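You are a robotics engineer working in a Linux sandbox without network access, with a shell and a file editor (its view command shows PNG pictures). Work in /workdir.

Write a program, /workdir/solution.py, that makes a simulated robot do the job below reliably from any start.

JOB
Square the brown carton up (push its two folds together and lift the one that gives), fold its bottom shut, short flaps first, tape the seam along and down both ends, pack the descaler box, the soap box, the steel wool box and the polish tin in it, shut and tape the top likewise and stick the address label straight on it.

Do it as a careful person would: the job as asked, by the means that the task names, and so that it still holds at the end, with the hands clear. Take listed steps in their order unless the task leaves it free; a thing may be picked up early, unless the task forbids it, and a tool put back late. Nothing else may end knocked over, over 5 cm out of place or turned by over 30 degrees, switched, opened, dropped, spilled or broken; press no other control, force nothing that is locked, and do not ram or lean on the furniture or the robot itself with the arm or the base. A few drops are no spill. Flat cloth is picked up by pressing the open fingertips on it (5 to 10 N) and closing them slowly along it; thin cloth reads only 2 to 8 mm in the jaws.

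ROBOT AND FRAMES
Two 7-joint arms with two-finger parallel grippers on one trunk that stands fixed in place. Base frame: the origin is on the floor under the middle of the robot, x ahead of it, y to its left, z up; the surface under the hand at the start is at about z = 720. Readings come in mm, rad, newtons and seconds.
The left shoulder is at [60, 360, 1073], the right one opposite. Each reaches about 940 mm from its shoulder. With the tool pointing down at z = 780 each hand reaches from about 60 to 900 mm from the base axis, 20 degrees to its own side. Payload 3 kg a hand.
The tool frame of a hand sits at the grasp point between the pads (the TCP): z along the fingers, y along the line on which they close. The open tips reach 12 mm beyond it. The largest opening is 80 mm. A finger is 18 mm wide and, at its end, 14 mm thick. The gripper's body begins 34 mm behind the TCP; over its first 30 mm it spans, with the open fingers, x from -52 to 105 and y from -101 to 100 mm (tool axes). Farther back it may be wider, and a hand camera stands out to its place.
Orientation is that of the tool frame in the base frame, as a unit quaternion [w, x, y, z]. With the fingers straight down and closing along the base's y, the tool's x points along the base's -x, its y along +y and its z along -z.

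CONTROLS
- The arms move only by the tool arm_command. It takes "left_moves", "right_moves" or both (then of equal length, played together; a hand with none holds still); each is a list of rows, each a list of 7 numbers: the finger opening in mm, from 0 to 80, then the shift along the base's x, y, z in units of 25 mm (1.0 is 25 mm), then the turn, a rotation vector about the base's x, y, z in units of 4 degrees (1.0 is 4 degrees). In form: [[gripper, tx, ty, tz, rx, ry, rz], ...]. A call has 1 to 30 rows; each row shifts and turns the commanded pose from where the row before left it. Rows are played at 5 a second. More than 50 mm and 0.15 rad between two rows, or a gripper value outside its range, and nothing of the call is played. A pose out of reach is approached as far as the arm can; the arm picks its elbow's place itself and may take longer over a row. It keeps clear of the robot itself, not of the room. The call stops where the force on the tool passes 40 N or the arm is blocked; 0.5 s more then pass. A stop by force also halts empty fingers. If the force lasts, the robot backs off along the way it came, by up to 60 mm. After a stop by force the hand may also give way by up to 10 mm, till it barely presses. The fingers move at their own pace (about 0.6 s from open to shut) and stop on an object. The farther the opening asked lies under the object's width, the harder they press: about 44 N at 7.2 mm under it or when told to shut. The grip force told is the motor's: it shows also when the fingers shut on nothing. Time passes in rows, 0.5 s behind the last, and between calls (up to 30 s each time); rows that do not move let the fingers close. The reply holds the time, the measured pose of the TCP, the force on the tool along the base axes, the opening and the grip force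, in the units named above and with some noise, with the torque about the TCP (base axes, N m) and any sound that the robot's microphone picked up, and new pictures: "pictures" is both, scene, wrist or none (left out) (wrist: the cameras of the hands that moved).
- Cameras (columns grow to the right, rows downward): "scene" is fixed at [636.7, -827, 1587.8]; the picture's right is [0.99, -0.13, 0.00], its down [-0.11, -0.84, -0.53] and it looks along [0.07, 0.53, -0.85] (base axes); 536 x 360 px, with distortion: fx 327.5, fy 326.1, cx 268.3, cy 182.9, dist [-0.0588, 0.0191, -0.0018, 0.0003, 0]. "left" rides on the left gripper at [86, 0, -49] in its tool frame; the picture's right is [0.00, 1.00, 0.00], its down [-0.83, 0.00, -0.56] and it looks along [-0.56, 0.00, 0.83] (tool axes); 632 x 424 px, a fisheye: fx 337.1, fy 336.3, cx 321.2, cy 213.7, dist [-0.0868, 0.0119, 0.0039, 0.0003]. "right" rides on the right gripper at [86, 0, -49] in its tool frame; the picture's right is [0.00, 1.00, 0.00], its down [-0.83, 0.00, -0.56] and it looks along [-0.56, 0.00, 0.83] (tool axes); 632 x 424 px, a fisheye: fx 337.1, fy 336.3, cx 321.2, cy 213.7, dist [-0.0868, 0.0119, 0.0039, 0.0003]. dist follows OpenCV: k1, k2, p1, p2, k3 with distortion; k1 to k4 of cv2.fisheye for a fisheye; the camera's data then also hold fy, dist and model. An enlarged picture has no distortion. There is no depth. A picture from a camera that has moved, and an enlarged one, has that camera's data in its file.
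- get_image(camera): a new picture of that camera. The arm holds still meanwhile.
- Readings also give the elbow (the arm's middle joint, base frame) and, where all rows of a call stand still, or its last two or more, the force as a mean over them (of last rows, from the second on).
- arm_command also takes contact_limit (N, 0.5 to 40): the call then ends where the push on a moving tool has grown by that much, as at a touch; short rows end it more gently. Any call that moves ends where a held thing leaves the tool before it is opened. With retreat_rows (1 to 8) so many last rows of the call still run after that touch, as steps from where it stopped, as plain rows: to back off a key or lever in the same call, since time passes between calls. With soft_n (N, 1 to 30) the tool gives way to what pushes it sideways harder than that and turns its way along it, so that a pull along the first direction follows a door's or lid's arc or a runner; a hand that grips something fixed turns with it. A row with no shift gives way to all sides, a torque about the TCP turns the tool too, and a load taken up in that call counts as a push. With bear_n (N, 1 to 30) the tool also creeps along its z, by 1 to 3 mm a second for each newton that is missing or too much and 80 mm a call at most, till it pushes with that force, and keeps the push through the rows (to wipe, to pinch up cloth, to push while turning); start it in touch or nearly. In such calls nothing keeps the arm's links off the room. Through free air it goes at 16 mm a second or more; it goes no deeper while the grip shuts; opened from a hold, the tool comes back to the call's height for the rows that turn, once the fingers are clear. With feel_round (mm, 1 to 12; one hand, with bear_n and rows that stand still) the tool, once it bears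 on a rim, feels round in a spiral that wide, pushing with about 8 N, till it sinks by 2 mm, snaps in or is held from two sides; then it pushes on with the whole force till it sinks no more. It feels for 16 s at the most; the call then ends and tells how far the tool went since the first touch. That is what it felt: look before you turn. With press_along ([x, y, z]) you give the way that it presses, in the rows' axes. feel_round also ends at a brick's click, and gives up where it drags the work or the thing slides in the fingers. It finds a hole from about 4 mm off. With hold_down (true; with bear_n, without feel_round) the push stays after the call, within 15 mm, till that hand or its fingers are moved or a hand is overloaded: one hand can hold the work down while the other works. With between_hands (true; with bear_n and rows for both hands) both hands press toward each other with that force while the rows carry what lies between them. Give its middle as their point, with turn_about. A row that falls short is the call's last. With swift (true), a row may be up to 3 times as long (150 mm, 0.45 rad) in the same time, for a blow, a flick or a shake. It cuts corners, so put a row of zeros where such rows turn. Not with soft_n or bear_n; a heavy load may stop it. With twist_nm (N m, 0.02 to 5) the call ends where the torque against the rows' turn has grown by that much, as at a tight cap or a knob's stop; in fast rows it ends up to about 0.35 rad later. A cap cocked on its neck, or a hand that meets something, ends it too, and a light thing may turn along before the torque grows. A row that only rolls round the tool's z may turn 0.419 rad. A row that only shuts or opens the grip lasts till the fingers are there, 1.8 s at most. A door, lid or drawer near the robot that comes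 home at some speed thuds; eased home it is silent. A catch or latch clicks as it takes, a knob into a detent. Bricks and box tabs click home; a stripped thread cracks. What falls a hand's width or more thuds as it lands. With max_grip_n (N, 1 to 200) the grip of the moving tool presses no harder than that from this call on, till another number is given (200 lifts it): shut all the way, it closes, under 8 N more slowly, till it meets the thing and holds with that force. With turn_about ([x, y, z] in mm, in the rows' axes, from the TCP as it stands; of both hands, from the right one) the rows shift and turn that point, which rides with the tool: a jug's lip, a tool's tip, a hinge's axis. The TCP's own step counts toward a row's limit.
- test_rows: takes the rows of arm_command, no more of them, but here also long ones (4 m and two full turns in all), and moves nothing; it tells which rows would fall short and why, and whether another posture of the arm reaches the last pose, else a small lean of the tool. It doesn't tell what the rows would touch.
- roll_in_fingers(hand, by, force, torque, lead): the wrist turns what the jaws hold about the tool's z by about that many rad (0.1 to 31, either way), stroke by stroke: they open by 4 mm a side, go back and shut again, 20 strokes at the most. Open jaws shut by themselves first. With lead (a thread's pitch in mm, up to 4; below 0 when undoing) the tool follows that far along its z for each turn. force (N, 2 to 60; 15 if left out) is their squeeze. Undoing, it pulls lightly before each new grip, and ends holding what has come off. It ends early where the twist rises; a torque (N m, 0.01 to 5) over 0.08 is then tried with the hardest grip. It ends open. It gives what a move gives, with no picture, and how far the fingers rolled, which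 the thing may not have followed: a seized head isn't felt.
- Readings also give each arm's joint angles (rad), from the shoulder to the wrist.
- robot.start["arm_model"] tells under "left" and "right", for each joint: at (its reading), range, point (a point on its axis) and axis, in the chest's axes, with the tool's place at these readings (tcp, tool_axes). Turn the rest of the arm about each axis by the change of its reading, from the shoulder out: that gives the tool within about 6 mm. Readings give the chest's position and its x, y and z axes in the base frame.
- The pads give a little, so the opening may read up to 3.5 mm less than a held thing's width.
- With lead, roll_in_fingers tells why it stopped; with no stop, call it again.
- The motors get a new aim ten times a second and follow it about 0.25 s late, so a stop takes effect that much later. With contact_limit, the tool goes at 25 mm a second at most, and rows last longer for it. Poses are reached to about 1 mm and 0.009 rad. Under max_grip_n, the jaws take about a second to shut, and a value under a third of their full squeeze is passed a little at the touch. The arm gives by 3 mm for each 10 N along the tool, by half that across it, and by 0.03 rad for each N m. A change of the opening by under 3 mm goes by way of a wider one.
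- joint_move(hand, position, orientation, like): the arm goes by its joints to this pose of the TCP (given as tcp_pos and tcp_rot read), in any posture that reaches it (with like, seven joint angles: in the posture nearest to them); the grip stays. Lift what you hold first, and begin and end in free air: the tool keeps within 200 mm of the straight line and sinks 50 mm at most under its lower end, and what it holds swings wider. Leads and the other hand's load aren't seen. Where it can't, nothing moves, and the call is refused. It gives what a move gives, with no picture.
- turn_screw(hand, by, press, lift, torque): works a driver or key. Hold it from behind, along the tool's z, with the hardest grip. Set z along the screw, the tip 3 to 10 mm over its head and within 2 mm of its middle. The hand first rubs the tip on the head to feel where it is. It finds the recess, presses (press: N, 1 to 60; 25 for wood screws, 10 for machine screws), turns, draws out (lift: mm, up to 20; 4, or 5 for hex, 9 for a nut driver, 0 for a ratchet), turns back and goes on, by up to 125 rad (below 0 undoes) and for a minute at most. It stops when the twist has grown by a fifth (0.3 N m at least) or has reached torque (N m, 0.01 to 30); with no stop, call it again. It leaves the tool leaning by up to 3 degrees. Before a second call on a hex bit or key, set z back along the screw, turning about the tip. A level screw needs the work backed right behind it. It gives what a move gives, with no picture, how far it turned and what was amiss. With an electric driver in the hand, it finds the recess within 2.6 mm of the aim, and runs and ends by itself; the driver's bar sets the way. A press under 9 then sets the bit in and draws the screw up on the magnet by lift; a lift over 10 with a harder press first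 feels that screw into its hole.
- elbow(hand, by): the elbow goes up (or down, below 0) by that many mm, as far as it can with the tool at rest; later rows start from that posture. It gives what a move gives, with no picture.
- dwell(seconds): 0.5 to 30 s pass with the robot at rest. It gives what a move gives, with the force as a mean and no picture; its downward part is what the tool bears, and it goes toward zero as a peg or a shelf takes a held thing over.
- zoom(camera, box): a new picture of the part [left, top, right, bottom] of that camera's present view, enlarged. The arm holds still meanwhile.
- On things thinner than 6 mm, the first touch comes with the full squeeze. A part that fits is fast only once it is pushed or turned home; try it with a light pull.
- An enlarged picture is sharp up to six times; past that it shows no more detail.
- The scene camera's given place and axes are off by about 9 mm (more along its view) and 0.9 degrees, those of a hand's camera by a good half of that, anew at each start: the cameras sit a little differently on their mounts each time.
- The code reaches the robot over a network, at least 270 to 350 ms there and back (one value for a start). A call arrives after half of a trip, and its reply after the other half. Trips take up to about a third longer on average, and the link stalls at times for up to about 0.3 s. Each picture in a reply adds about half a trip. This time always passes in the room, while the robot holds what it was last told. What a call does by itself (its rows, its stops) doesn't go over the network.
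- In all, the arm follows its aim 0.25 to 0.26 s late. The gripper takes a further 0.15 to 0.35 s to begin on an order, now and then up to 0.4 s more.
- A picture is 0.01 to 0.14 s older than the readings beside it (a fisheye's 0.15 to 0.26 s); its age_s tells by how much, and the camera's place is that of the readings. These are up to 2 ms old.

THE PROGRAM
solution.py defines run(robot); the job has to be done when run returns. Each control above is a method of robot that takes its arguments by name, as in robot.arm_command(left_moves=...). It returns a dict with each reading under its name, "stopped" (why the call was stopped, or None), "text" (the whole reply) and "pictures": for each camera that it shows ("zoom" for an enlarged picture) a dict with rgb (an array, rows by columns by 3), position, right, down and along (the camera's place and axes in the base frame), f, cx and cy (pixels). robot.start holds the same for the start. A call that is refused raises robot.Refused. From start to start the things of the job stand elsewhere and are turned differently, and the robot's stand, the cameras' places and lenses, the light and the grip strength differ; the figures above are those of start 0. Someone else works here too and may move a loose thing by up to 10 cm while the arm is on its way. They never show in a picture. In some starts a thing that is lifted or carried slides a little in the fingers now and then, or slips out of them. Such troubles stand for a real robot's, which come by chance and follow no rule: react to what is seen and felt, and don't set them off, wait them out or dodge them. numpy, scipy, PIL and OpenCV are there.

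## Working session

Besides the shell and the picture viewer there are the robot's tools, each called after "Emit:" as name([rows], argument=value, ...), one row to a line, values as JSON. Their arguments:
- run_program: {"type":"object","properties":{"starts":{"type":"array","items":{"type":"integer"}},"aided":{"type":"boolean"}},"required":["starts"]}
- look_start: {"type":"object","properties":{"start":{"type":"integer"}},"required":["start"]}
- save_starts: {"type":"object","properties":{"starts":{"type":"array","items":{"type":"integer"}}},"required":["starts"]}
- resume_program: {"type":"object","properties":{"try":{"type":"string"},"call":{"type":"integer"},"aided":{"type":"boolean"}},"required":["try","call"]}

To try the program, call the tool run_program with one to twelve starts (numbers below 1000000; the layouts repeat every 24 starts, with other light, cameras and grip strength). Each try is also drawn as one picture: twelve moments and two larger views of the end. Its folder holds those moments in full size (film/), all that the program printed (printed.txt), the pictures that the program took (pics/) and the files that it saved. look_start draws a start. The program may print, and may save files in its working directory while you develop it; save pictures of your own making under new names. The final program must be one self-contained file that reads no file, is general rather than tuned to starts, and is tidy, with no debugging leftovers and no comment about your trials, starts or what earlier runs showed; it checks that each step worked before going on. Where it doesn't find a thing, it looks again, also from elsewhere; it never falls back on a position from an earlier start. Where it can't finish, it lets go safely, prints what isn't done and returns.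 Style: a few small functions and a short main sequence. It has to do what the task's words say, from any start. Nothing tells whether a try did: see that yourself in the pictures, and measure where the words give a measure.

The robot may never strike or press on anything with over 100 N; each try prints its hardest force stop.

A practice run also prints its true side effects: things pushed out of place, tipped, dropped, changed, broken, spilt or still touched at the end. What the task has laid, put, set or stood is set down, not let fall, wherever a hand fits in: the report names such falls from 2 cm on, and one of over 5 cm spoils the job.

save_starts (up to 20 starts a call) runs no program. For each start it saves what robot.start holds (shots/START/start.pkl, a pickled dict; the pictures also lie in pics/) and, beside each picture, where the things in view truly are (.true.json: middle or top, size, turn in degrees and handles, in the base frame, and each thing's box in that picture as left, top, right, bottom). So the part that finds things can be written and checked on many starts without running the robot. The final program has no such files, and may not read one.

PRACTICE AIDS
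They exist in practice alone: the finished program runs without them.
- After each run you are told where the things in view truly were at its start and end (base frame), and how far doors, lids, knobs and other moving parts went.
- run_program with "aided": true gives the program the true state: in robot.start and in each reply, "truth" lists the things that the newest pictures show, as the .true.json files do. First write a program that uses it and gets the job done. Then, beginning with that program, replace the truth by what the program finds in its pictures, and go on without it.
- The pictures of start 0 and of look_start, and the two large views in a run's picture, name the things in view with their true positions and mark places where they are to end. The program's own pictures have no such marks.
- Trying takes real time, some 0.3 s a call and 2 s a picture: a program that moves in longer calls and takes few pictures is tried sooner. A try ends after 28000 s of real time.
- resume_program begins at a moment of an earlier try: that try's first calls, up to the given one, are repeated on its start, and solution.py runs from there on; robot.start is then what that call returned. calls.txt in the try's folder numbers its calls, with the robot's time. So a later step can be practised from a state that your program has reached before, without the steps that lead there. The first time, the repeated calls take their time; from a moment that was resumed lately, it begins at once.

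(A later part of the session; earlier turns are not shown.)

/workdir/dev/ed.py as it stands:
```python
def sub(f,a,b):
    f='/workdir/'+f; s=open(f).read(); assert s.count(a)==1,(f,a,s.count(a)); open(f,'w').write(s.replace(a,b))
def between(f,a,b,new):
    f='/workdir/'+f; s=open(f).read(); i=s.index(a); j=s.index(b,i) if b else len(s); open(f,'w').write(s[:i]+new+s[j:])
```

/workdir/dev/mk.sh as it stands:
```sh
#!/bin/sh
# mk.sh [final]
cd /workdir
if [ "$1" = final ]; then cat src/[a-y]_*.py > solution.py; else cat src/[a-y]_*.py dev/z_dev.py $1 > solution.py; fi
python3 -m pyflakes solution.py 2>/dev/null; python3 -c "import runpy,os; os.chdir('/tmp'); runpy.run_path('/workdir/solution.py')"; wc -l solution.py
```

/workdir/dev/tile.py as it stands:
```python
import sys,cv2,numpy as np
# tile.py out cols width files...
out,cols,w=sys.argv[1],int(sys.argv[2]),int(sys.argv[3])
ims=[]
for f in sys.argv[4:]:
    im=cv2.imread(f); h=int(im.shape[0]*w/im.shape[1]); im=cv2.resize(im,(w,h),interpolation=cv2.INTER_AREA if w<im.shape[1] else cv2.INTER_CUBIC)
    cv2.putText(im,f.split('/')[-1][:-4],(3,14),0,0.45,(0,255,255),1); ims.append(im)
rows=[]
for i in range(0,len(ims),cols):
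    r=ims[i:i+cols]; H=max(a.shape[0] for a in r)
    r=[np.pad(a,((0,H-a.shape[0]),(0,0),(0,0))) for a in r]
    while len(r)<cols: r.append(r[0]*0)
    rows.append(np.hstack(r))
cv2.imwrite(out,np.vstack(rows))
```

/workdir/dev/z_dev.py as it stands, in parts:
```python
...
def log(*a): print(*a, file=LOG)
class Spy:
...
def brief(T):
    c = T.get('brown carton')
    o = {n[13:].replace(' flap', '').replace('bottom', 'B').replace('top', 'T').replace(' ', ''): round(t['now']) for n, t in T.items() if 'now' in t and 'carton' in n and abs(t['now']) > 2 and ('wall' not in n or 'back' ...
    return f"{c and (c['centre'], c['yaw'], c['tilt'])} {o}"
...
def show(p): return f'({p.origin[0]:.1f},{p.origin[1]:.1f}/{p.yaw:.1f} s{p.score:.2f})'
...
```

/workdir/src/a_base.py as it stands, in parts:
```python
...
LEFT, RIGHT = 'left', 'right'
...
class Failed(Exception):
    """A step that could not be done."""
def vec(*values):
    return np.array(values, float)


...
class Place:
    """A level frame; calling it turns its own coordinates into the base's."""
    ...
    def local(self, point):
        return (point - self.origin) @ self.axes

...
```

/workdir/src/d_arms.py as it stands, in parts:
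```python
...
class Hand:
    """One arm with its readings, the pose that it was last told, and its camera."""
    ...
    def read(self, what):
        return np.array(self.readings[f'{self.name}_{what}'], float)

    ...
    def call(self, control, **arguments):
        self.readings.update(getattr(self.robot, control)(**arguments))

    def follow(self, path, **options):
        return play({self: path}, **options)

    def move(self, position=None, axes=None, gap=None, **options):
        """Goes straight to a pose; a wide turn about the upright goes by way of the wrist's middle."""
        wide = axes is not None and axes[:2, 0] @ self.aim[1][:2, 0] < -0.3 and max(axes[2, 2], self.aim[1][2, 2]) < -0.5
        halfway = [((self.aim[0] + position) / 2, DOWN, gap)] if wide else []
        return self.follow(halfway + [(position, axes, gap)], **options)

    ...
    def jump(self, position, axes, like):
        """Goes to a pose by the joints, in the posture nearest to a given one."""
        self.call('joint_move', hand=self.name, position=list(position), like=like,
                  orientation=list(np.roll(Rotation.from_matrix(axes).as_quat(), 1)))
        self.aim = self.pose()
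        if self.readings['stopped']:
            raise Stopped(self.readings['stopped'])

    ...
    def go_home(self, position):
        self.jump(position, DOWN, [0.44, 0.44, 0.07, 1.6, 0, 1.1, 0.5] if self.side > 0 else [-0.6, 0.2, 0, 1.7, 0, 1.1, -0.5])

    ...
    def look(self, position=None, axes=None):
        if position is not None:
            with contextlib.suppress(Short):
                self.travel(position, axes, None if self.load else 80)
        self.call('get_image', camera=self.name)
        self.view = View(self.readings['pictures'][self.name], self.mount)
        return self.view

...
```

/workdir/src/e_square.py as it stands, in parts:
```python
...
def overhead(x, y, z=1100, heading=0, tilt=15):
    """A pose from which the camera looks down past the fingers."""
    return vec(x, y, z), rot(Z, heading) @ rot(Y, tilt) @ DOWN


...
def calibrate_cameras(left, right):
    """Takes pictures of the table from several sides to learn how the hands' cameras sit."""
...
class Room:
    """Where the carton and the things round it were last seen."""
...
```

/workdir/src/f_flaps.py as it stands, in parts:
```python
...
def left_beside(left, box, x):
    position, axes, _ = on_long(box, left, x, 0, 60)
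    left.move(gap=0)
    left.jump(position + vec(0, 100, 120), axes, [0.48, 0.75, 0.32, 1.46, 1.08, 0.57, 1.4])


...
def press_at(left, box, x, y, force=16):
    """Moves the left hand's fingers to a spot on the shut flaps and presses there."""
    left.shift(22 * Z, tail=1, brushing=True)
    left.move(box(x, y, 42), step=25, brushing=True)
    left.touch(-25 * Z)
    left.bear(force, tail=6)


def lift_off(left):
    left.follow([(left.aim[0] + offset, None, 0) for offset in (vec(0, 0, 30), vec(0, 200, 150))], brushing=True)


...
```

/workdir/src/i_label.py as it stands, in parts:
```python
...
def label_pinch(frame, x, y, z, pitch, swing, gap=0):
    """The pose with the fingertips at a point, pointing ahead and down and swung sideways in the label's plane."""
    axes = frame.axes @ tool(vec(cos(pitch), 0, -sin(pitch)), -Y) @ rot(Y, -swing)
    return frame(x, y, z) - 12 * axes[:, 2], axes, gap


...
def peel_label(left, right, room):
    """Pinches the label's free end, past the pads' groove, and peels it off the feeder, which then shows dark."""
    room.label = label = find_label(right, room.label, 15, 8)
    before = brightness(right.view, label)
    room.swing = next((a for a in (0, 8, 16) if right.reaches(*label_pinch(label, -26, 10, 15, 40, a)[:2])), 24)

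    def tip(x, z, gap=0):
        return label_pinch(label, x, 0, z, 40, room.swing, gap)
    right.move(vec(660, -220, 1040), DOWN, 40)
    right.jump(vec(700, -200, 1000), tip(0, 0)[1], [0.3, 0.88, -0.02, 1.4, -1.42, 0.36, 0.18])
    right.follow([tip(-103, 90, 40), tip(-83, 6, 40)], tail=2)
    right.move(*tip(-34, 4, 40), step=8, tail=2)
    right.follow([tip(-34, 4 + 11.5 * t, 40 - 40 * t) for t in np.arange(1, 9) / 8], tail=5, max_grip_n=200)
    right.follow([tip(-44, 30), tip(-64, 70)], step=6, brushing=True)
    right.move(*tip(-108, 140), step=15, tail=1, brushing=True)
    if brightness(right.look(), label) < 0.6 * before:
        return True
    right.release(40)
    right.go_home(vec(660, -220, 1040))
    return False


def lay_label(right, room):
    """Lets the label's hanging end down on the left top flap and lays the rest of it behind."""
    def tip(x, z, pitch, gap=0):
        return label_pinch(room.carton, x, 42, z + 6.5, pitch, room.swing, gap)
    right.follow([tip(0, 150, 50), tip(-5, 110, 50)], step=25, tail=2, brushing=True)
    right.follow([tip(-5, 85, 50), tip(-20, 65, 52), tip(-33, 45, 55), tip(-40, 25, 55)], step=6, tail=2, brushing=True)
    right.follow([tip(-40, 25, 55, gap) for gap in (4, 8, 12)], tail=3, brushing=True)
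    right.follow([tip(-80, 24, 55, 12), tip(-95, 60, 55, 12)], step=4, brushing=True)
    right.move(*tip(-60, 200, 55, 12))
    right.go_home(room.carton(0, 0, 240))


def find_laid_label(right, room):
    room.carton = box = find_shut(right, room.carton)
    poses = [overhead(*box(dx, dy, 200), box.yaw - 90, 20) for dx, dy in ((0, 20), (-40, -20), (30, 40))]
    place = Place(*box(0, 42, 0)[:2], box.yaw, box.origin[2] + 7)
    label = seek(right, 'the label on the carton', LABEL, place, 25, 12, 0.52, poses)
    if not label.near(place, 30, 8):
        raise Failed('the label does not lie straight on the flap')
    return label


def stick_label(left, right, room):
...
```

Emit:
run_program(starts=[148,153,161,157], aided=true)

```text
start 148: the program ran to its end; ended at 61 s after 25 calls; force stops 1, the hardest at 40 N; side effects: parcel descaler is still touched; picture: runs/083_start148/film.png
truly, at the start (base frame, mm): brown carton middle [667.0, -359.0, 722.0], turned -89.0 degrees; descaler box middle [725.0, -41.0, 751.0], turned 4.0 degrees; brown carton inside top [622.0, -361.0, 808.0], turned -89.0 degrees; soap box middle [615.0, -49.0, 742.0], turned 4.0 degrees; steel wool box middle [732.0, -132.0, 747.0], turned 4.0 degrees; polish tin middle [622.0, -141.0, 741.0], turned -86.0 degrees; address label middle [874.0, -74.0, 795.0], turned -97.0 degrees; brown carton front bottom flap middle [573.0, -362.0, 722.0], turned to 0.0 degrees (shut 90.0, open 0.0); brown carton left bottom flap middle [576.0, -327.0, 729.0], turned to 0.0 degrees (shut 90.0, open 0.0); brown carton back bottom flap middle [577.0, -532.0, 732.0], turned to 0.0 degrees (shut 90.0, open 0.0); brown carton left wall middle [666.0, -324.0, 729.0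], turned to 2.0 degrees (shut 90.0, open 0.0); brown carton back wall middle [671.0, -529.0, 732.0], turned to 178.0 degrees (shut 90.0, open 0.0)
truly, at the end (base frame, mm): brown carton middle [667.0, -359.0, 722.0], turned -89.0 degrees; descaler box middle [725.0, -40.0, 751.0], turned 5.0 degrees; brown carton inside top [622.0, -361.0, 808.0], turned -89.0 degrees; soap box middle [615.0, -49.0, 742.0], turned 4.0 degrees; steel wool box middle [732.0, -132.0, 747.0], turned 4.0 degrees; polish tin middle [623.0, -141.0, 741.0], turned -86.0 degrees; address label middle [874.0, -74.0, 795.0], turned -97.0 degrees; label feeder middle [900.0, -77.0, 757.0], turned -97.0 degrees; grey board middle [674.0, -90.0, 723.0], turned -86.0 degrees; wash basket middle [800.0, 205.0, 762.0], turned -90.0 degrees; teal t-shirt middle [930.0, 202.0, 756.0]; orange t-shirt middle [678.0, 215.0, 751.0]; brown carton left top flap middle [756.0, -322.0, 729.0], turned to 0.0 degrees (shut 90.0, open 0.0); brown carton left wall middle [666.0, -324.0, 729.0], turned to 2.0 degrees (shut 90.0, open 0.0); brown carton front top flap middle [761.0, -357.0, 722.0], turned to 0.0 degrees (shut 90.0, open 0.0); brown carton left bottom flap middle [576.0, -327.0, 729.0], turned to 0.0 degrees (shut 90.0, open 0.0)
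truly, parts that move: brown carton front bottom flap turns from 90 (shut) to 0 (open) degrees: 0 at the start, 0 to 0 on the way, 0 at the end; brown carton left bottom flap turns from 90 (shut) to 0 (open) degrees: 0 at the start, 0 to 0 on the way, 0 at the end; brown carton back bottom flap turns from 90 (shut) to 0 (open) degrees: 0 at the start, 0 to 0 on the way, 0 at the end; brown carton left wall turns from 90 (shut) to 0 (open) degrees: 2 at the start, 2 to 2 on the way, 2 at the end; brown carton back wall turns from 90 (shut) to 0 (open) degrees: 178 at the start, 178 to 178 on the way, 178 at the end; brown carton left top flap turns from 90 (shut) to 0 (open) degrees: 0 at the start, 0 to 0 on the way, 0 at the end; brown carton front top flap turns from 90 (shut) to 0 (open) degrees: 0 at the start, 0 to 0 on the way, 0 at the end; brown carton back top flap turns from 90 (shut) to 0 (open) degrees: 0 at the start, 0 to 0 on the way, 0 at the end

start 153: the program ran to its end; ended at 101 s after 48 calls; force stops 0; side effects: parcel label is still touched; picture: runs/083_start153/film.png
truly, at the start (base frame, mm): brown carton middle [755.0, -222.0, 722.0], turned -84.0 degrees; descaler box middle [737.0, 139.0, 751.0], turned -5.0 degrees; brown carton inside top [710.0, -227.0, 808.0], turned -84.0 degrees; soap box middle [627.0, 148.0, 742.0], turned -5.0 degrees; steel wool box middle [729.0, 48.0, 747.0], turned -5.0 degrees; polish tin middle [620.0, 56.0, 741.0], turned -95.0 degrees; address label middle [857.0, 102.0, 795.0], turned -89.0 degrees; orange t-shirt middle [678.0, 365.0, 751.0]; brown carton left bottom flap middle [661.0, -197.0, 729.0], turned to 0.0 degrees (shut 90.0, open 0.0); brown carton front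 bottom flap middle [661.0, -232.0, 722.0], turned to 0.0 degrees (shut 90.0, open 0.0); brown carton back bottom flap middle [680.0, -401.0, 732.0], turned to 0.0 degrees (shut 90.0, open 0.0); grey board middle [678.0, 99.0, 723.0], turned -95.0 degrees; brown carton left wall middle [751.0, -187.0, 729.0], turned to 2.0 degrees (shut 90.0, open 0.0); brown carton right bottom flap middle [687.0, -435.0, 725.0], turned to -0.0 degrees (shut 90.0, open 0.0); brown carton back wall middle [773.0, -391.0, 732.0], turned to 178.0 degrees (shut 90.0, open 0.0); wash basket middle [800.0, 355.0, 762.0], turned -90.0 degrees
truly, at the end (base frame, mm): descaler box middle [737.0, 142.0, 751.0], turned -5.0 degrees; brown carton inside top [645.0, -223.0, 808.0], turned -95.0 degrees; soap box middle [627.0, 148.0, 742.0], turned -5.0 degrees; steel wool box middle [729.0, 48.0, 747.0], turned -5.0 degrees; polish tin middle [620.0, 56.0, 741.0], turned -95.0 degrees; address label middle [700.0, -335.0, 770.0], turned -102.0 degrees; brown carton back wall middle [674.0, -396.0, 732.0], turned to 178.0 degrees (shut 90.0, open 0.0); brown carton back bottom flap middle [580.0, -387.0, 732.0], turned to 0.0 degrees (shut 90.0, open 0.0); brown carton right wall middle [671.0, -431.0, 725.0], turned to 2.0 degrees (shut 90.0, open 0.0); brown carton back top flap middle [767.0, -404.0, 732.0], turned to 0.0 degrees (shut 90.0, open 0.0); brown carton right bottom flap middle [581.0, -423.0, 725.0], turned to -0.0 degrees (shut 90.0, open 0.0); brown carton front bottom flap middle [596.0, -218.0, 722.0], turned to 0.0 degrees (shut 90.0, open 0.0); brown carton left wall middle [693.0, -192.0, 729.0], turned to 2.0 degrees (shut 90.0, open 0.0); brown carton left top flap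 middle [782.0, -200.0, 729.0], turned to 0.0 degrees (shut 90.0, open 0.0); brown carton front top flap middle [783.0, -235.0, 722.0], turned to 0.0 degrees (shut 90.0, open 0.0); brown carton left bottom flap middle [603.0, -183.0, 729.0], turned to 0.0 degrees (shut 90.0, open 0.0)
truly, parts that move: brown carton left bottom flap turns from 90 (shut) to 0 (open) degrees: 0 at the start, 0 to 0 on the way, 0 at the end; brown carton front bottom flap turns from 90 (shut) to 0 (open) degrees: 0 at the start, 0 to 0 on the way, 0 at the end; brown carton back bottom flap turns from 90 (shut) to 0 (open) degrees: 0 at the start, 0 to 0 on the way, 0 at the end; brown carton left wall turns from 90 (shut) to 0 (open) degrees: 2 at the start, 2 to 2 on the way, 2 at the end; brown carton right bottom flap turns from 90 (shut) to 0 (open) degrees: -0 at the start, -0 to -0 on the way, -0 at the end; brown carton back wall turns from 90 (shut) to 0 (open) degrees: 178 at the start, 178 to 178 on the way, 178 at the end; brown carton back top flap turns from 90 (shut) to 0 (open) degrees: 0 at the start, 0 to 0 on the way, 0 at the end; brown carton right top flap turns from 90 (shut) to 0 (open) degrees: -0 at the start, -0 to -0 on the way, -0 at the end

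start 161: the program ran to its end; ended at 60 s after 25 calls; force stops 1, the hardest at 40 N; side effects: parcel descaler is still touched; picture: runs/083_start161/film.png
truly, at the start (base frame, mm): brown carton middle [762.0, -387.0, 722.0], turned -116.0 degrees; descaler box middle [772.0, -13.0, 751.0], turned -2.0 degrees; brown carton inside top [722.0, -368.0, 808.0], turned -116.0 degrees; soap box middle [662.0, -8.0, 742.0], turned -2.0 degrees; steel wool box middle [768.0, -105.0, 747.0], turned -2.0 degrees; polish tin middle [659.0, -100.0, 741.0], turned -92.0 degrees; address label middle [902.0, -50.0, 795.0], turned -100.0 degrees; orange t-shirt middle [678.0, 215.0, 751.0]; brown carton back bottom flap middle [603.0, -499.0, 732.0], turned to 0.0 degrees (shut 90.0, open 0.0); brown carton right bottom flap middle [592.0, -532.0, 725.0], turned to -0.0 degrees (shut 90.0, open 0.0); brown carton front bottom flap middle [677.0, -346.0, 722.0], turned to 0.0 degrees (shut 90.0, open 0.0); brown carton left bottom flap middle [696.0, -316.0, 729.0], turned to 0.0 degrees (shut 90.0, open 0.0); grey board middle [715.0, -55.0, 723.0], turned -92.0 degrees; brown carton back wall middle [688.0, -540.0, 732.0], turned to 178.0 degrees (shut 90.0, open 0.0); brown carton right wall middle [673.0, -572.0, 725.0], turned to 2.0 degrees (shut 90.0, open 0.0); wash basket middle [800.0, 205.0, 762.0], turned -90.0 degrees
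truly, at the end (base frame, mm): brown carton middle [762.0, -387.0, 722.0], turned -116.0 degrees; descaler box middle [773.0, -13.0, 751.0], turned -3.0 degrees; brown carton inside top [722.0, -368.0, 808.0], turned -116.0 degrees; soap box middle [663.0, -8.0, 742.0], turned -2.0 degrees; steel wool box middle [769.0, -105.0, 747.0], turned -2.0 degrees; polish tin middle [659.0, -100.0, 741.0], turned -92.0 degrees; address label middle [902.0, -50.0, 795.0], turned -100.0 degrees; grey board middle [716.0, -55.0, 723.0], turned -92.0 degrees; label feeder middle [927.0, -54.0, 757.0], turned -100.0 degrees; teal t-shirt middle [930.0, 202.0, 756.0]; wash basket middle [800.0, 205.0, 762.0], turned -90.0 degrees; orange t-shirt middle [678.0, 215.0, 751.0]; brown carton left bottom flap middle [696.0, -316.0, 729.0], turned to 0.0 degrees (shut 90.0, open 0.0); brown carton left wall middle [777.0, -355.0, 729.0], turned to 2.0 degrees (shut 90.0, open 0.0); brown carton front bottom flap middle [677.0, -346.0, 722.0], turned to 0.0 degrees (shut 90.0, open 0.0); brown carton left top flap middle [858.0, -394.0, 729.0], turned to 0.0 degrees (shut 90.0, open 0.0)
truly, parts that move: brown carton back bottom flap turns from 90 (shut) to 0 (open) degrees: 0 at the start, 0 to 0 on the way, 0 at the end; brown carton right bottom flap turns from 90 (shut) to 0 (open) degrees: -0 at the start, -0 to -0 on the way, -0 at the end; brown carton front bottom flap turns from 90 (shut) to 0 (open) degrees: 0 at the start, 0 to 0 on the way, 0 at the end; brown carton left bottom flap turns from 90 (shut) to 0 (open) degrees: 0 at the start, 0 to 0 on the way, 0 at the end; brown carton back wall turns from 90 (shut) to 0 (open) degrees: 178 at the start, 178 to 178 on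 the way, 178 at the end; brown carton right wall turns from 90 (shut) to 0 (open) degrees: 2 at the start, 2 to 2 on the way, 2 at the end; brown carton left wall turns from 90 (shut) to 0 (open) degrees: 2 at the start, 2 to 2 on the way, 2 at the end; brown carton right top flap turns from 90 (shut) to 0 (open) degrees: -0 at the start, -0 to -0 on the way, -0 at the end

start 157: the program ran to its end; ended at 61 s after 25 calls; force stops 1, the hardest at 40 N; side effects: parcel descaler is still touched; picture: runs/083_start157/film.png
truly, at the start (base frame, mm): brown carton middle [701.0, -289.0, 722.0], turned -76.0 degrees; descaler box middle [739.0, 72.0, 751.0], turned -2.0 degrees; brown carton inside top [658.0, -300.0, 808.0], turned -76.0 degrees; soap box middle [629.0, 75.0, 742.0], turned -2.0 degrees; steel wool box middle [736.0, -20.0, 747.0], turned -2.0 degrees; polish tin middle [626.0, -17.0, 741.0], turned -92.0 degrees; address label middle [882.0, 62.0, 795.0], turned -100.0 degrees; orange t-shirt middle [678.0, 315.0, 751.0]; grey board middle [682.0, 29.0, 723.0], turned -92.0 degrees; wash basket middle [800.0, 305.0, 762.0], turned -90.0 degrees; brown carton left bottom flap middle [606.0, -277.0, 729.0], turned to 0.0 degrees (shut 90.0, open 0.0); brown carton front bottom flap middle [610.0, -312.0, 722.0], turned to 0.0 degrees (shut 90.0, open 0.0); brown carton left wall middle [693.0, -255.0, 729.0], turned to 2.0 degrees (shut 90.0, open 0.0); brown carton back bottom flap middle [652.0, -476.0, 732.0], turned to 0.0 degrees (shut 90.0, open 0.0); label feeder middle [908.0, 57.0, 757.0], turned -100.0 degrees; brown carton right bottom flap middle [664.0, -510.0, 725.0], turned to -0.0 degrees (shut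 90.0, open 0.0)
truly, at the end (base frame, mm): brown carton middle [701.0, -289.0, 722.0], turned -76.0 degrees; descaler box middle [738.0, 73.0, 751.0], turned -1.0 degrees; brown carton inside top [658.0, -300.0, 808.0], turned -76.0 degrees; soap box middle [629.0, 75.0, 742.0], turned -2.0 degrees; steel wool box middle [736.0, -20.0, 747.0], turned -2.0 degrees; polish tin middle [626.0, -17.0, 741.0], turned -92.0 degrees; address label middle [882.0, 62.0, 795.0], turned -100.0 degrees; label feeder middle [908.0, 57.0, 757.0], turned -100.0 degrees; grey board middle [683.0, 29.0, 723.0], turned -92.0 degrees; teal t-shirt middle [930.0, 302.0, 756.0]; wash basket middle [800.0, 305.0, 762.0], turned -90.0 degrees; orange t-shirt middle [678.0, 315.0, 751.0]; brown carton left top flap middle [780.0, -233.0, 729.0], turned to 0.0 degrees (shut 90.0, open 0.0); brown carton front top flap middle [792.0, -266.0, 722.0], turned to 0.0 degrees (shut 90.0, open 0.0); brown carton left wall middle [693.0, -255.0, 729.0], turned to 2.0 degrees (shut 90.0, open 0.0); brown carton left bottom flap middle [606.0, -277.0, 729.0], turned to 0.0 degrees (shut 90.0, open 0.0)
truly, parts that move: brown carton left bottom flap turns from 90 (shut) to 0 (open) degrees: 0 at the start, 0 to 0 on the way, 0 at the end; brown carton front bottom flap turns from 90 (shut) to 0 (open) degrees: 0 at the start, 0 to 0 on the way, 0 at the end; brown carton left wall turns from 90 (shut) to 0 (open) degrees: 2 at the start, 2 to 2 on the way, 2 at the end; brown carton back bottom flap turns from 90 (shut) to 0 (open) degrees: 0 at the start, 0 to 0 on the way, 0 at the end; brown carton right bottom flap turns from 90 (shut) to 0 (open) degrees: -0 at the start, -0 to -0 on the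 way, -0 at the end; brown carton back wall turns from 90 (shut) to 0 (open) degrees: 178 at the start, 178 to 178 on the way, 178 at the end; brown carton left top flap turns from 90 (shut) to 0 (open) degrees: 0 at the start, 0 to 0 on the way, 0 at the end; brown carton front top flap turns from 90 (shut) to 0 (open) degrees: 0 at the start, 0 to 0 on the way, 0 at the end
```

```bash
cd /workdir && python3 dev/tile.py view/t.png 3 500 runs/083_start153/s_?.png; tail -28 runs/083_start153/log.txt | sed -e 's/ M\[[^]]*\]//g' -e 's/  */ /g' | grep -v "snap:\| l\[" | cut -c1-120
```

```text
 ERR(0.6,0.4/0.0)
22 51s r[659,-222,1039] F[1,1,0] g40.2 
24 59s J r[700,-200,1000] F[0,0,1] g40.2 q[0.0,0.3,0.2,2.0,-1.9,0.1,0.3] 
25 62s r[766,101,808] F[0,0,0] g40.2 
26 65s r[815,101,807] F[0,1,0] g40.2 
 snap 0 ([857.0, 102.0, 795.0], -89.0, 0, [794.0, 796.0])
29 69s r[814,102,818] F[0,0,0] g0.6 
 snap 1 ([862.0, 102.0, 809.0], -89.0, 3, [795.0, 823.0])
32 73s r[785,101,872] F[0,0,-1] g0.6 
33 76s r[741,101,943] F[0,0,0] g0.6 
34 81s r[758,-326,854] F[0,0,0] g0.6 
37 87s r[743,-325,808] F[0,0,0] g0.6 
 snap 2 ([780.0, -326.0, 773.0], -90.0, 44, [733.0, 813.0])
40 91s r[724,-325,768] F[0,1,0] g0.6 
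 snap 3 ([768.0, -326.0, 754.0], -91.0, 11, [733.0, 774.0])
43 94s r[723,-326,768] F[0,0,0] g11.6 
 snap 4 ([766.0, -326.0, 752.0], -91.0, 12, [733.0, 770.0])
46 100s r[668,-326,803] F[0,-1,0] g11.6 
 snap 5 ([700.0, -335.0, 770.0], -102.0, 60, [733.0, 806.0])
```

View /workdir/view/t.png

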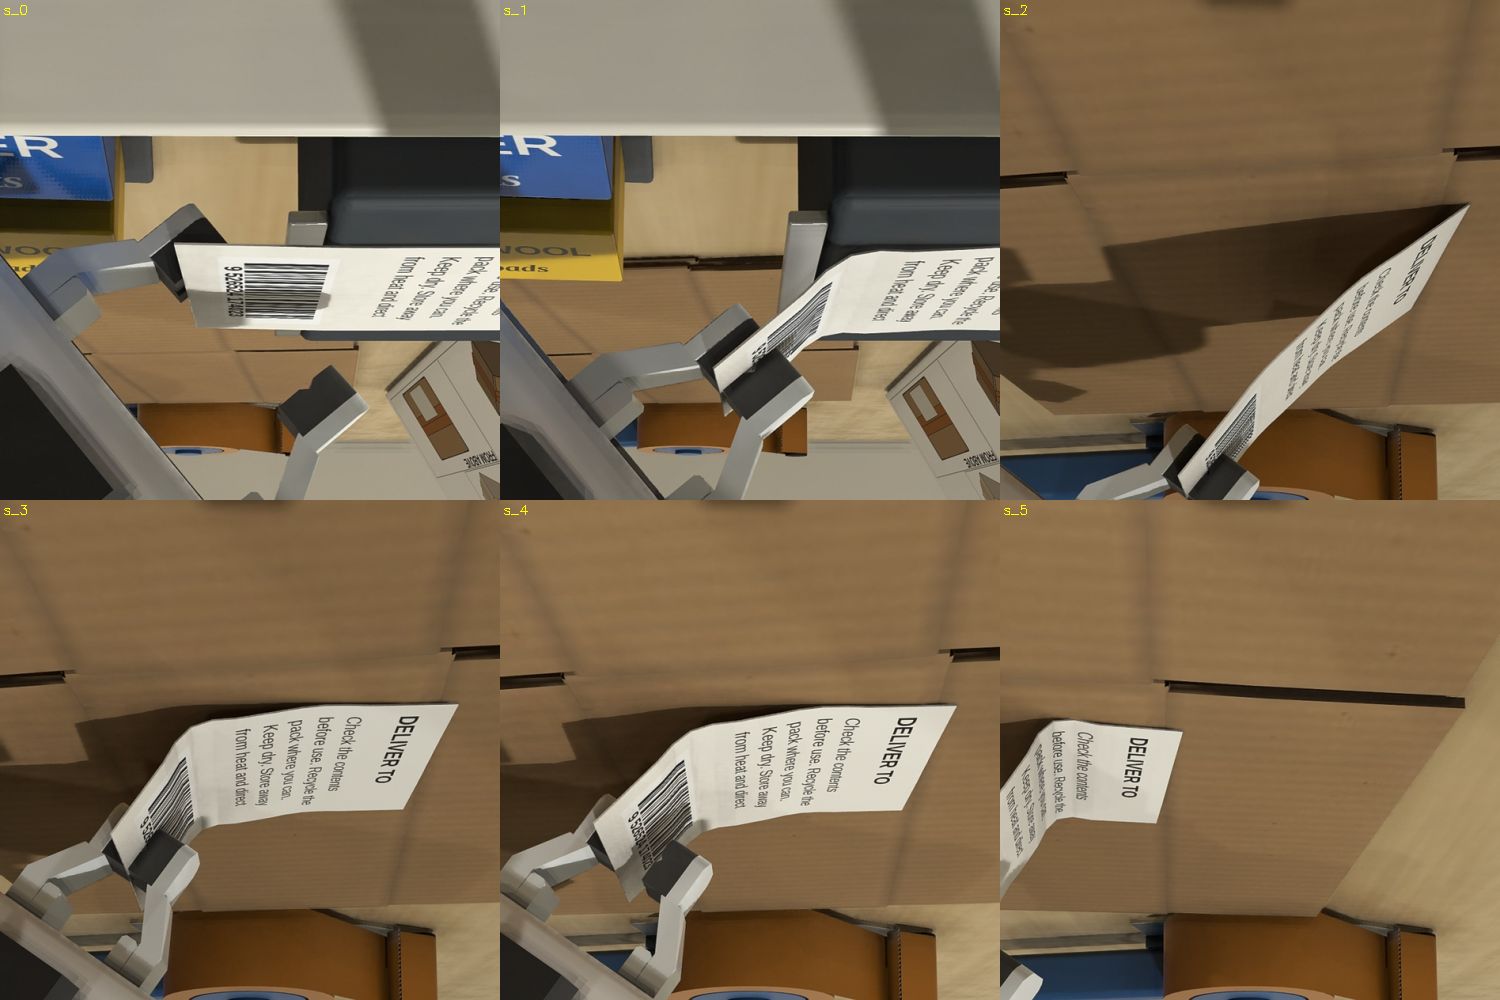

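```bash
cd /workdir && for f in runs/07[49]*/log.txt runs/082*/log.txt; do a=$(grep -A1 -m1 "peel_label/find_label" $f | tail -1 | awk '{print $2}'); b=$(grep -m1 "peel_label:.* J" $f | sed 's/.* q/q/'); [ -n "$a" ] && echo "${f#runs/} $a $b"; done; sed -n 1,60p dev/kin.py
```

```text
074_start114/log.txt (848.4,-77.6/10.8 q[-0.2,0.3,0.4,2.0,-2.1,0.0,0.4]  
074_start115/log.txt (902.4,50.0/-7.0 q[-0.1,0.3,0.3,2.0,-1.9,0.1,0.5]  
074_start116/log.txt (884.6,25.0/0.4 q[0.0,0.3,0.2,2.0,-1.9,0.2,0.4]  
074_start117/log.txt (884.0,25.6/0.0 q[0.0,0.3,0.1,2.0,-1.8,0.2,0.4]  
074_start120/log.txt (874.4,-75.4/10.6 q[-0.2,0.3,0.4,2.0,-2.1,0.0,0.4]  
079_start126/log.txt (853.2,65.4/-4.0 q[0.1,0.3,0.1,2.0,-1.8,0.2,0.3]  
079_start128/log.txt (862.8,67.0/1.0 q[-0.1,0.3,0.2,2.0,-1.9,0.2,0.4]  
079_start131/log.txt (892.8,-43.0/-22.7 q[0.2,0.3,0.1,2.1,-1.5,0.5,0.3]  
079_start132/log.txt (872.0,67.6/-18.1 q[-0.2,0.3,0.3,2.0,-2.0,0.2,0.7]  
082_start145/log.txt (857.4,60.6/11.4 q[-0.3,0.4,0.5,2.0,-2.1,0.1,0.3]  
082_start146/log.txt (860.4,22.0/18.9 q[-0.5,0.4,0.6,1.9,-2.1,-0.0,0.2]  
082_start147/log.txt (906.6,70.6/6.0 q[-0.4,0.4,0.6,1.9,-2.2,0.0,0.5]  
082_start148/log.txt (874.0,-74.4/-7.0 q[0.3,0.3,-0.1,2.1,-1.7,0.2,0.3]  
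082_start149/log.txt (869.0,75.4/0.0 q[-0.0,0.3,0.2,2.0,-1.8,0.2,0.3]  
082_start151/log.txt (861.2,93.4/3.4 q[-0.1,0.3,0.3,2.0,-1.9,0.1,0.4]  
082_start153/log.txt (856.4,102.4/1.0 q[0.0,0.3,0.2,2.0,-1.9,0.1,0.3]  
082_start154/log.txt (872.4,30.0/6.6 q[-0.2,0.3,0.3,2.0,-2.0,0.1,0.4]  
082_start157/log.txt (882.4,60.6/-10.0 q[0.0,0.3,0.1,2.0,-1.9,0.2,0.5]  
082_start158/log.txt (892.6,43.0/3.0 q[-0.1,0.3,0.3,2.0,-1.9,0.1,0.3]  
082_start159/log.txt (888.6,57.4/1.6 
082_start161/log.txt (898.4,-51.4/-9.4 q[0.3,0.3,-0.2,2.1,-1.6,0.2,0.3]  
import sys,pickle; sys.path.insert(0,'/workdir/dev')
from lib0 import *
_s=pickle.load(open('/workdir/shots/0/start.pkl','rb'))
def rodr(a,t):
    K=np.array([[0,-a[2],a[1]],[a[2],0,-a[0]],[-a[1],a[0],0]]); return np.eye(3)+np.sin(t)*K+(1-np.cos(t))*K@K
class Arm:
    def __init__(s,h):
        m=_s['arm_model'][h]; s.h=h; s.at=A(m['at']); s.lo,s.hi=A(m['range']).T; s.pt=A(m['point'])+A(0,0,1073); s.ax=[unit(a) for a in m['axis']]
        s.tcp=A(m['tcp'])+A(0,0,1073); s.Rt=A(m['tool_axes']).T
    def fk(s,q):
        R=np.eye(3); t=np.zeros(3); P=[];W=[]
        for i in range(7):
            P.append(R@s.pt[i]+t); W.append(R@s.ax[i]); Ri=rodr(s.ax[i],q[i]-s.at[i])
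            t=t+R@(s.pt[i]-Ri@s.pt[i]); R=R@Ri
        return R@s.tcp+t,R@s.Rt,np.array(P),np.array(W)
    def ik(s,p,R,q0=None,it=80):
        q=(s.at if q0 is None else A(q0)).copy(); mid=(s.lo+s.hi)/2; half=(s.hi-s.lo)/2
        for k in range(it):
            x,Rx,P,W=s.fk(q); e=np.r_[(A(p)-x)/300,Rot.from_matrix(R@Rx.T).as_rotvec()]
            if np.abs(e).max()<1e-3 and k>8: break
            J=np.vstack([np.cross(W,x-P).T/300,W.T]); w=np.ones(7)
            for _ in range(2):
                Jw=J*w; Ji=Jw.T@np.linalg.inv(Jw@Jw.T+1e-3*np.eye(6)); g=-0.15*((q-mid)/half)**7*(k<it-15)
                dq=w*(Ji@e+(np.eye(7)-Ji@Jw)@g); w=np.where(((q<=s.lo)&(dq<0))|((q>=s.hi)&(dq>0)),0,w)
            q=np.clip(q+dq*min(1,0.3/max(np.abs(dq).max(),1e-9)),s.lo,s.hi)
        x,Rx,P,W=s.fk(q)
        return q,np.linalg.norm(A(p)-x)+300*np.linalg.norm(Rot.from_matrix(R@Rx.T).as_rotvec())
    def any(s,p,R,n=8):
        rng=np.random.default_rng(0); best=(None,1e9)
        for i in range(n):
            q0=s.at+(rng.normal(size=7)*A(.4,.3,.6,.3,1.2,.8,1.2) if i else 0); q,e=s.ik(p,R,np.clip(q0,s.lo,s.hi))
            if e<best[1]: best=(q,e)
            if e<2: break
        return best
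    def margin(s,q): return np.minimum(q-s.lo,s.hi-q).min()
ARM={h:Arm(h) for h in('left','right')}
from scipy.optimize import least_squares
def _solve(s,p,R,q0,w=0.02,near=0):
    mid=(s.lo+s.hi)/2; half=(s.hi-s.lo)/2; q0=np.clip(q0,s.lo+1e-3,s.hi-1e-3)
    def f(q):
        x,Rx,P,W=s.fk(q); return np.r_[(x-A(p))/300,Rot.from_matrix(Rx@R.T).as_rotvec(),w*((q-mid)/half)**5*0.3,near*(q-q0)]
    def j(q):
        x,Rx,P,W=s.fk(q); return np.vstack([np.cross(W,x-P).T/300,W.T,np.diag(w*1.5*((q-mid)/half)**4/half),near*np.eye(7)])
    r=least_squares(f,q0,j,bounds=(s.lo,s.hi),max_nfev=60); e=r.fun
    return r.x,300*(np.linalg.norm(e[:3])+np.linalg.norm(e[3:6]))
def sols(h,p,R,n=12):
    s=ARM[h]; rng=np.random.default_rng(0); out=[]
    for i in range(n):
        q0=s.at+(rng.normal(size=7)*A(.5,.3,.8,.3,1.5,.8,1.5) if i else 0); q,e=_solve(s,p,R,q0)
        if e<3 and all(np.abs(q-o).max()>.7 for o in out): out.append(q)
    return out
def track(h,poses,q):
    out=[]
    for p,R in poses:
        q,e=_solve(ARM[h],p,R,q,near=0.004); out.append((q,e))
    return out
def ps(h,p,R,tag=''):
    S=sols(h,p,R); print(tag,h,A(p),'NONE' if not S else '')
    for q in S: print('     ',np.round(q,2).tolist(),'margin %.2f'%ARM[h].margin(q),'elbow',ARM[h].fk(q)[2][3])
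```

```bash
cd /workdir && python3 - <<'E'
exec(open('dev/ed.py').read())
f='src/i_label.py'
sub(f,"right.jump(vec(700, -200, 1000), tip(0, 0)[1], [0.3, 0.88, -0.02, 1.4, -1.42, 0.36, 0.18])",
      "right.jump(*label_pinch(Place(710, -200, -15), 0, 0, 275, 40, 0)[:2], [0.3, 0.3, -0.1, 2.1, -1.55, 0.3, 0.3])")
sub(f,"tip(-83, 6, 40)], tail=2)","tip(-83, 4, 40)], tail=2)")
sub(f,"tip(-34, 4, 40), step=8","tip(-31, 3, 40), step=8")
sub(f,"tip(-34, 4 + 11.5 * t, 40 - 40 * t)","tip(-31, 3 + 11.5 * t, 40 - 40 * t)")
sub(f,"right.follow([tip(-44, 30), tip(-64, 70)]","right.follow([tip(-41, 30), tip(-62, 70)]")
s=open(f).read(); a=s.index('def lay_label'); b=s.index('def find_laid_label')
s=s[:a]+'''def lay_label(left, right, room):
    """Lays the label on the left top flap; the left hand holds it there while the right finger comes off its glue."""
    def tip(x, z, gap=0):
        return label_pinch(room.carton, x, 42, z + 6.5, 50, room.swing, gap)
    right.follow([tip(0, 150), tip(-5, 110)], step=25, tail=2, brushing=True)
    right.follow([tip(-5, 85), tip(-20, 62), tip(-33, 42), tip(-40, 18)], step=6, tail=2, brushing=True)
    left_beside(left, room.carton, 40)
    press_at(left, room.carton, 38, 62, 10)
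    right.follow([tip(-40, 19 + gap / 4, gap) for gap in (4, 8, 12)], tail=3, brushing=True)
    right.follow([tip(-85, 22, 12), tip(-100, 60, 12)], step=4, brushing=True)
    right.move(*tip(-100, 200, 12))
    lift_off(left)
    left.go_home(vec(480, 260, 1080))
    right.go_home(room.carton(0, 0, 240))


'''+s[b:]
s=s.replace("    lay_label(right, room)","    lay_label(left, right, room)")
open(f,'w').write(s)
sub('src/d_arms.py','''given one."""
        self.call('joint_move', hand=self.name, position=list(position), like=like,
                  orientation=list(np.roll(Rotation.from_matrix(axes).as_quat(), 1)))
''','''given one, or else in a straight line."""
        try:
            self.call('joint_move', hand=self.name, position=list(position), like=like,
                      orientation=list(np.roll(Rotation.from_matrix(axes).as_quat(), 1)))
        except self.robot.Refused:
            self.move(position, axes, tail=1)
''')
E
cat > dev/x_label.py <<'E'
def find_laid_label(right, room):
    right.look(*overhead(*room.carton(0, 20, 250), -90, 20)); t = S.fresh['address label']; log('LAID', room.carton.local(vec(*t['centre'])), t['yaw'], t['tilt'], t['foot_top_z'], brief(S.fresh)); raise Failed('end')
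def run(robot):
    global S
    S = Spy(robot); left, right = Hand(S, LEFT), Hand(S, RIGHT)
    try:
        calibrate_cameras(left, right); room = Room(left, right); log(show(room.carton))
        room.carton = Place(*room.carton(-40, -135, 0)[:2], 0, 727)
        stick_label(left, right, room)
    except Failed as e: log(e)
    except Exception: log(traceback.format_exc())
E
sh dev/mk.sh dev/x_label.py
```

```text
1617 solution.py
```

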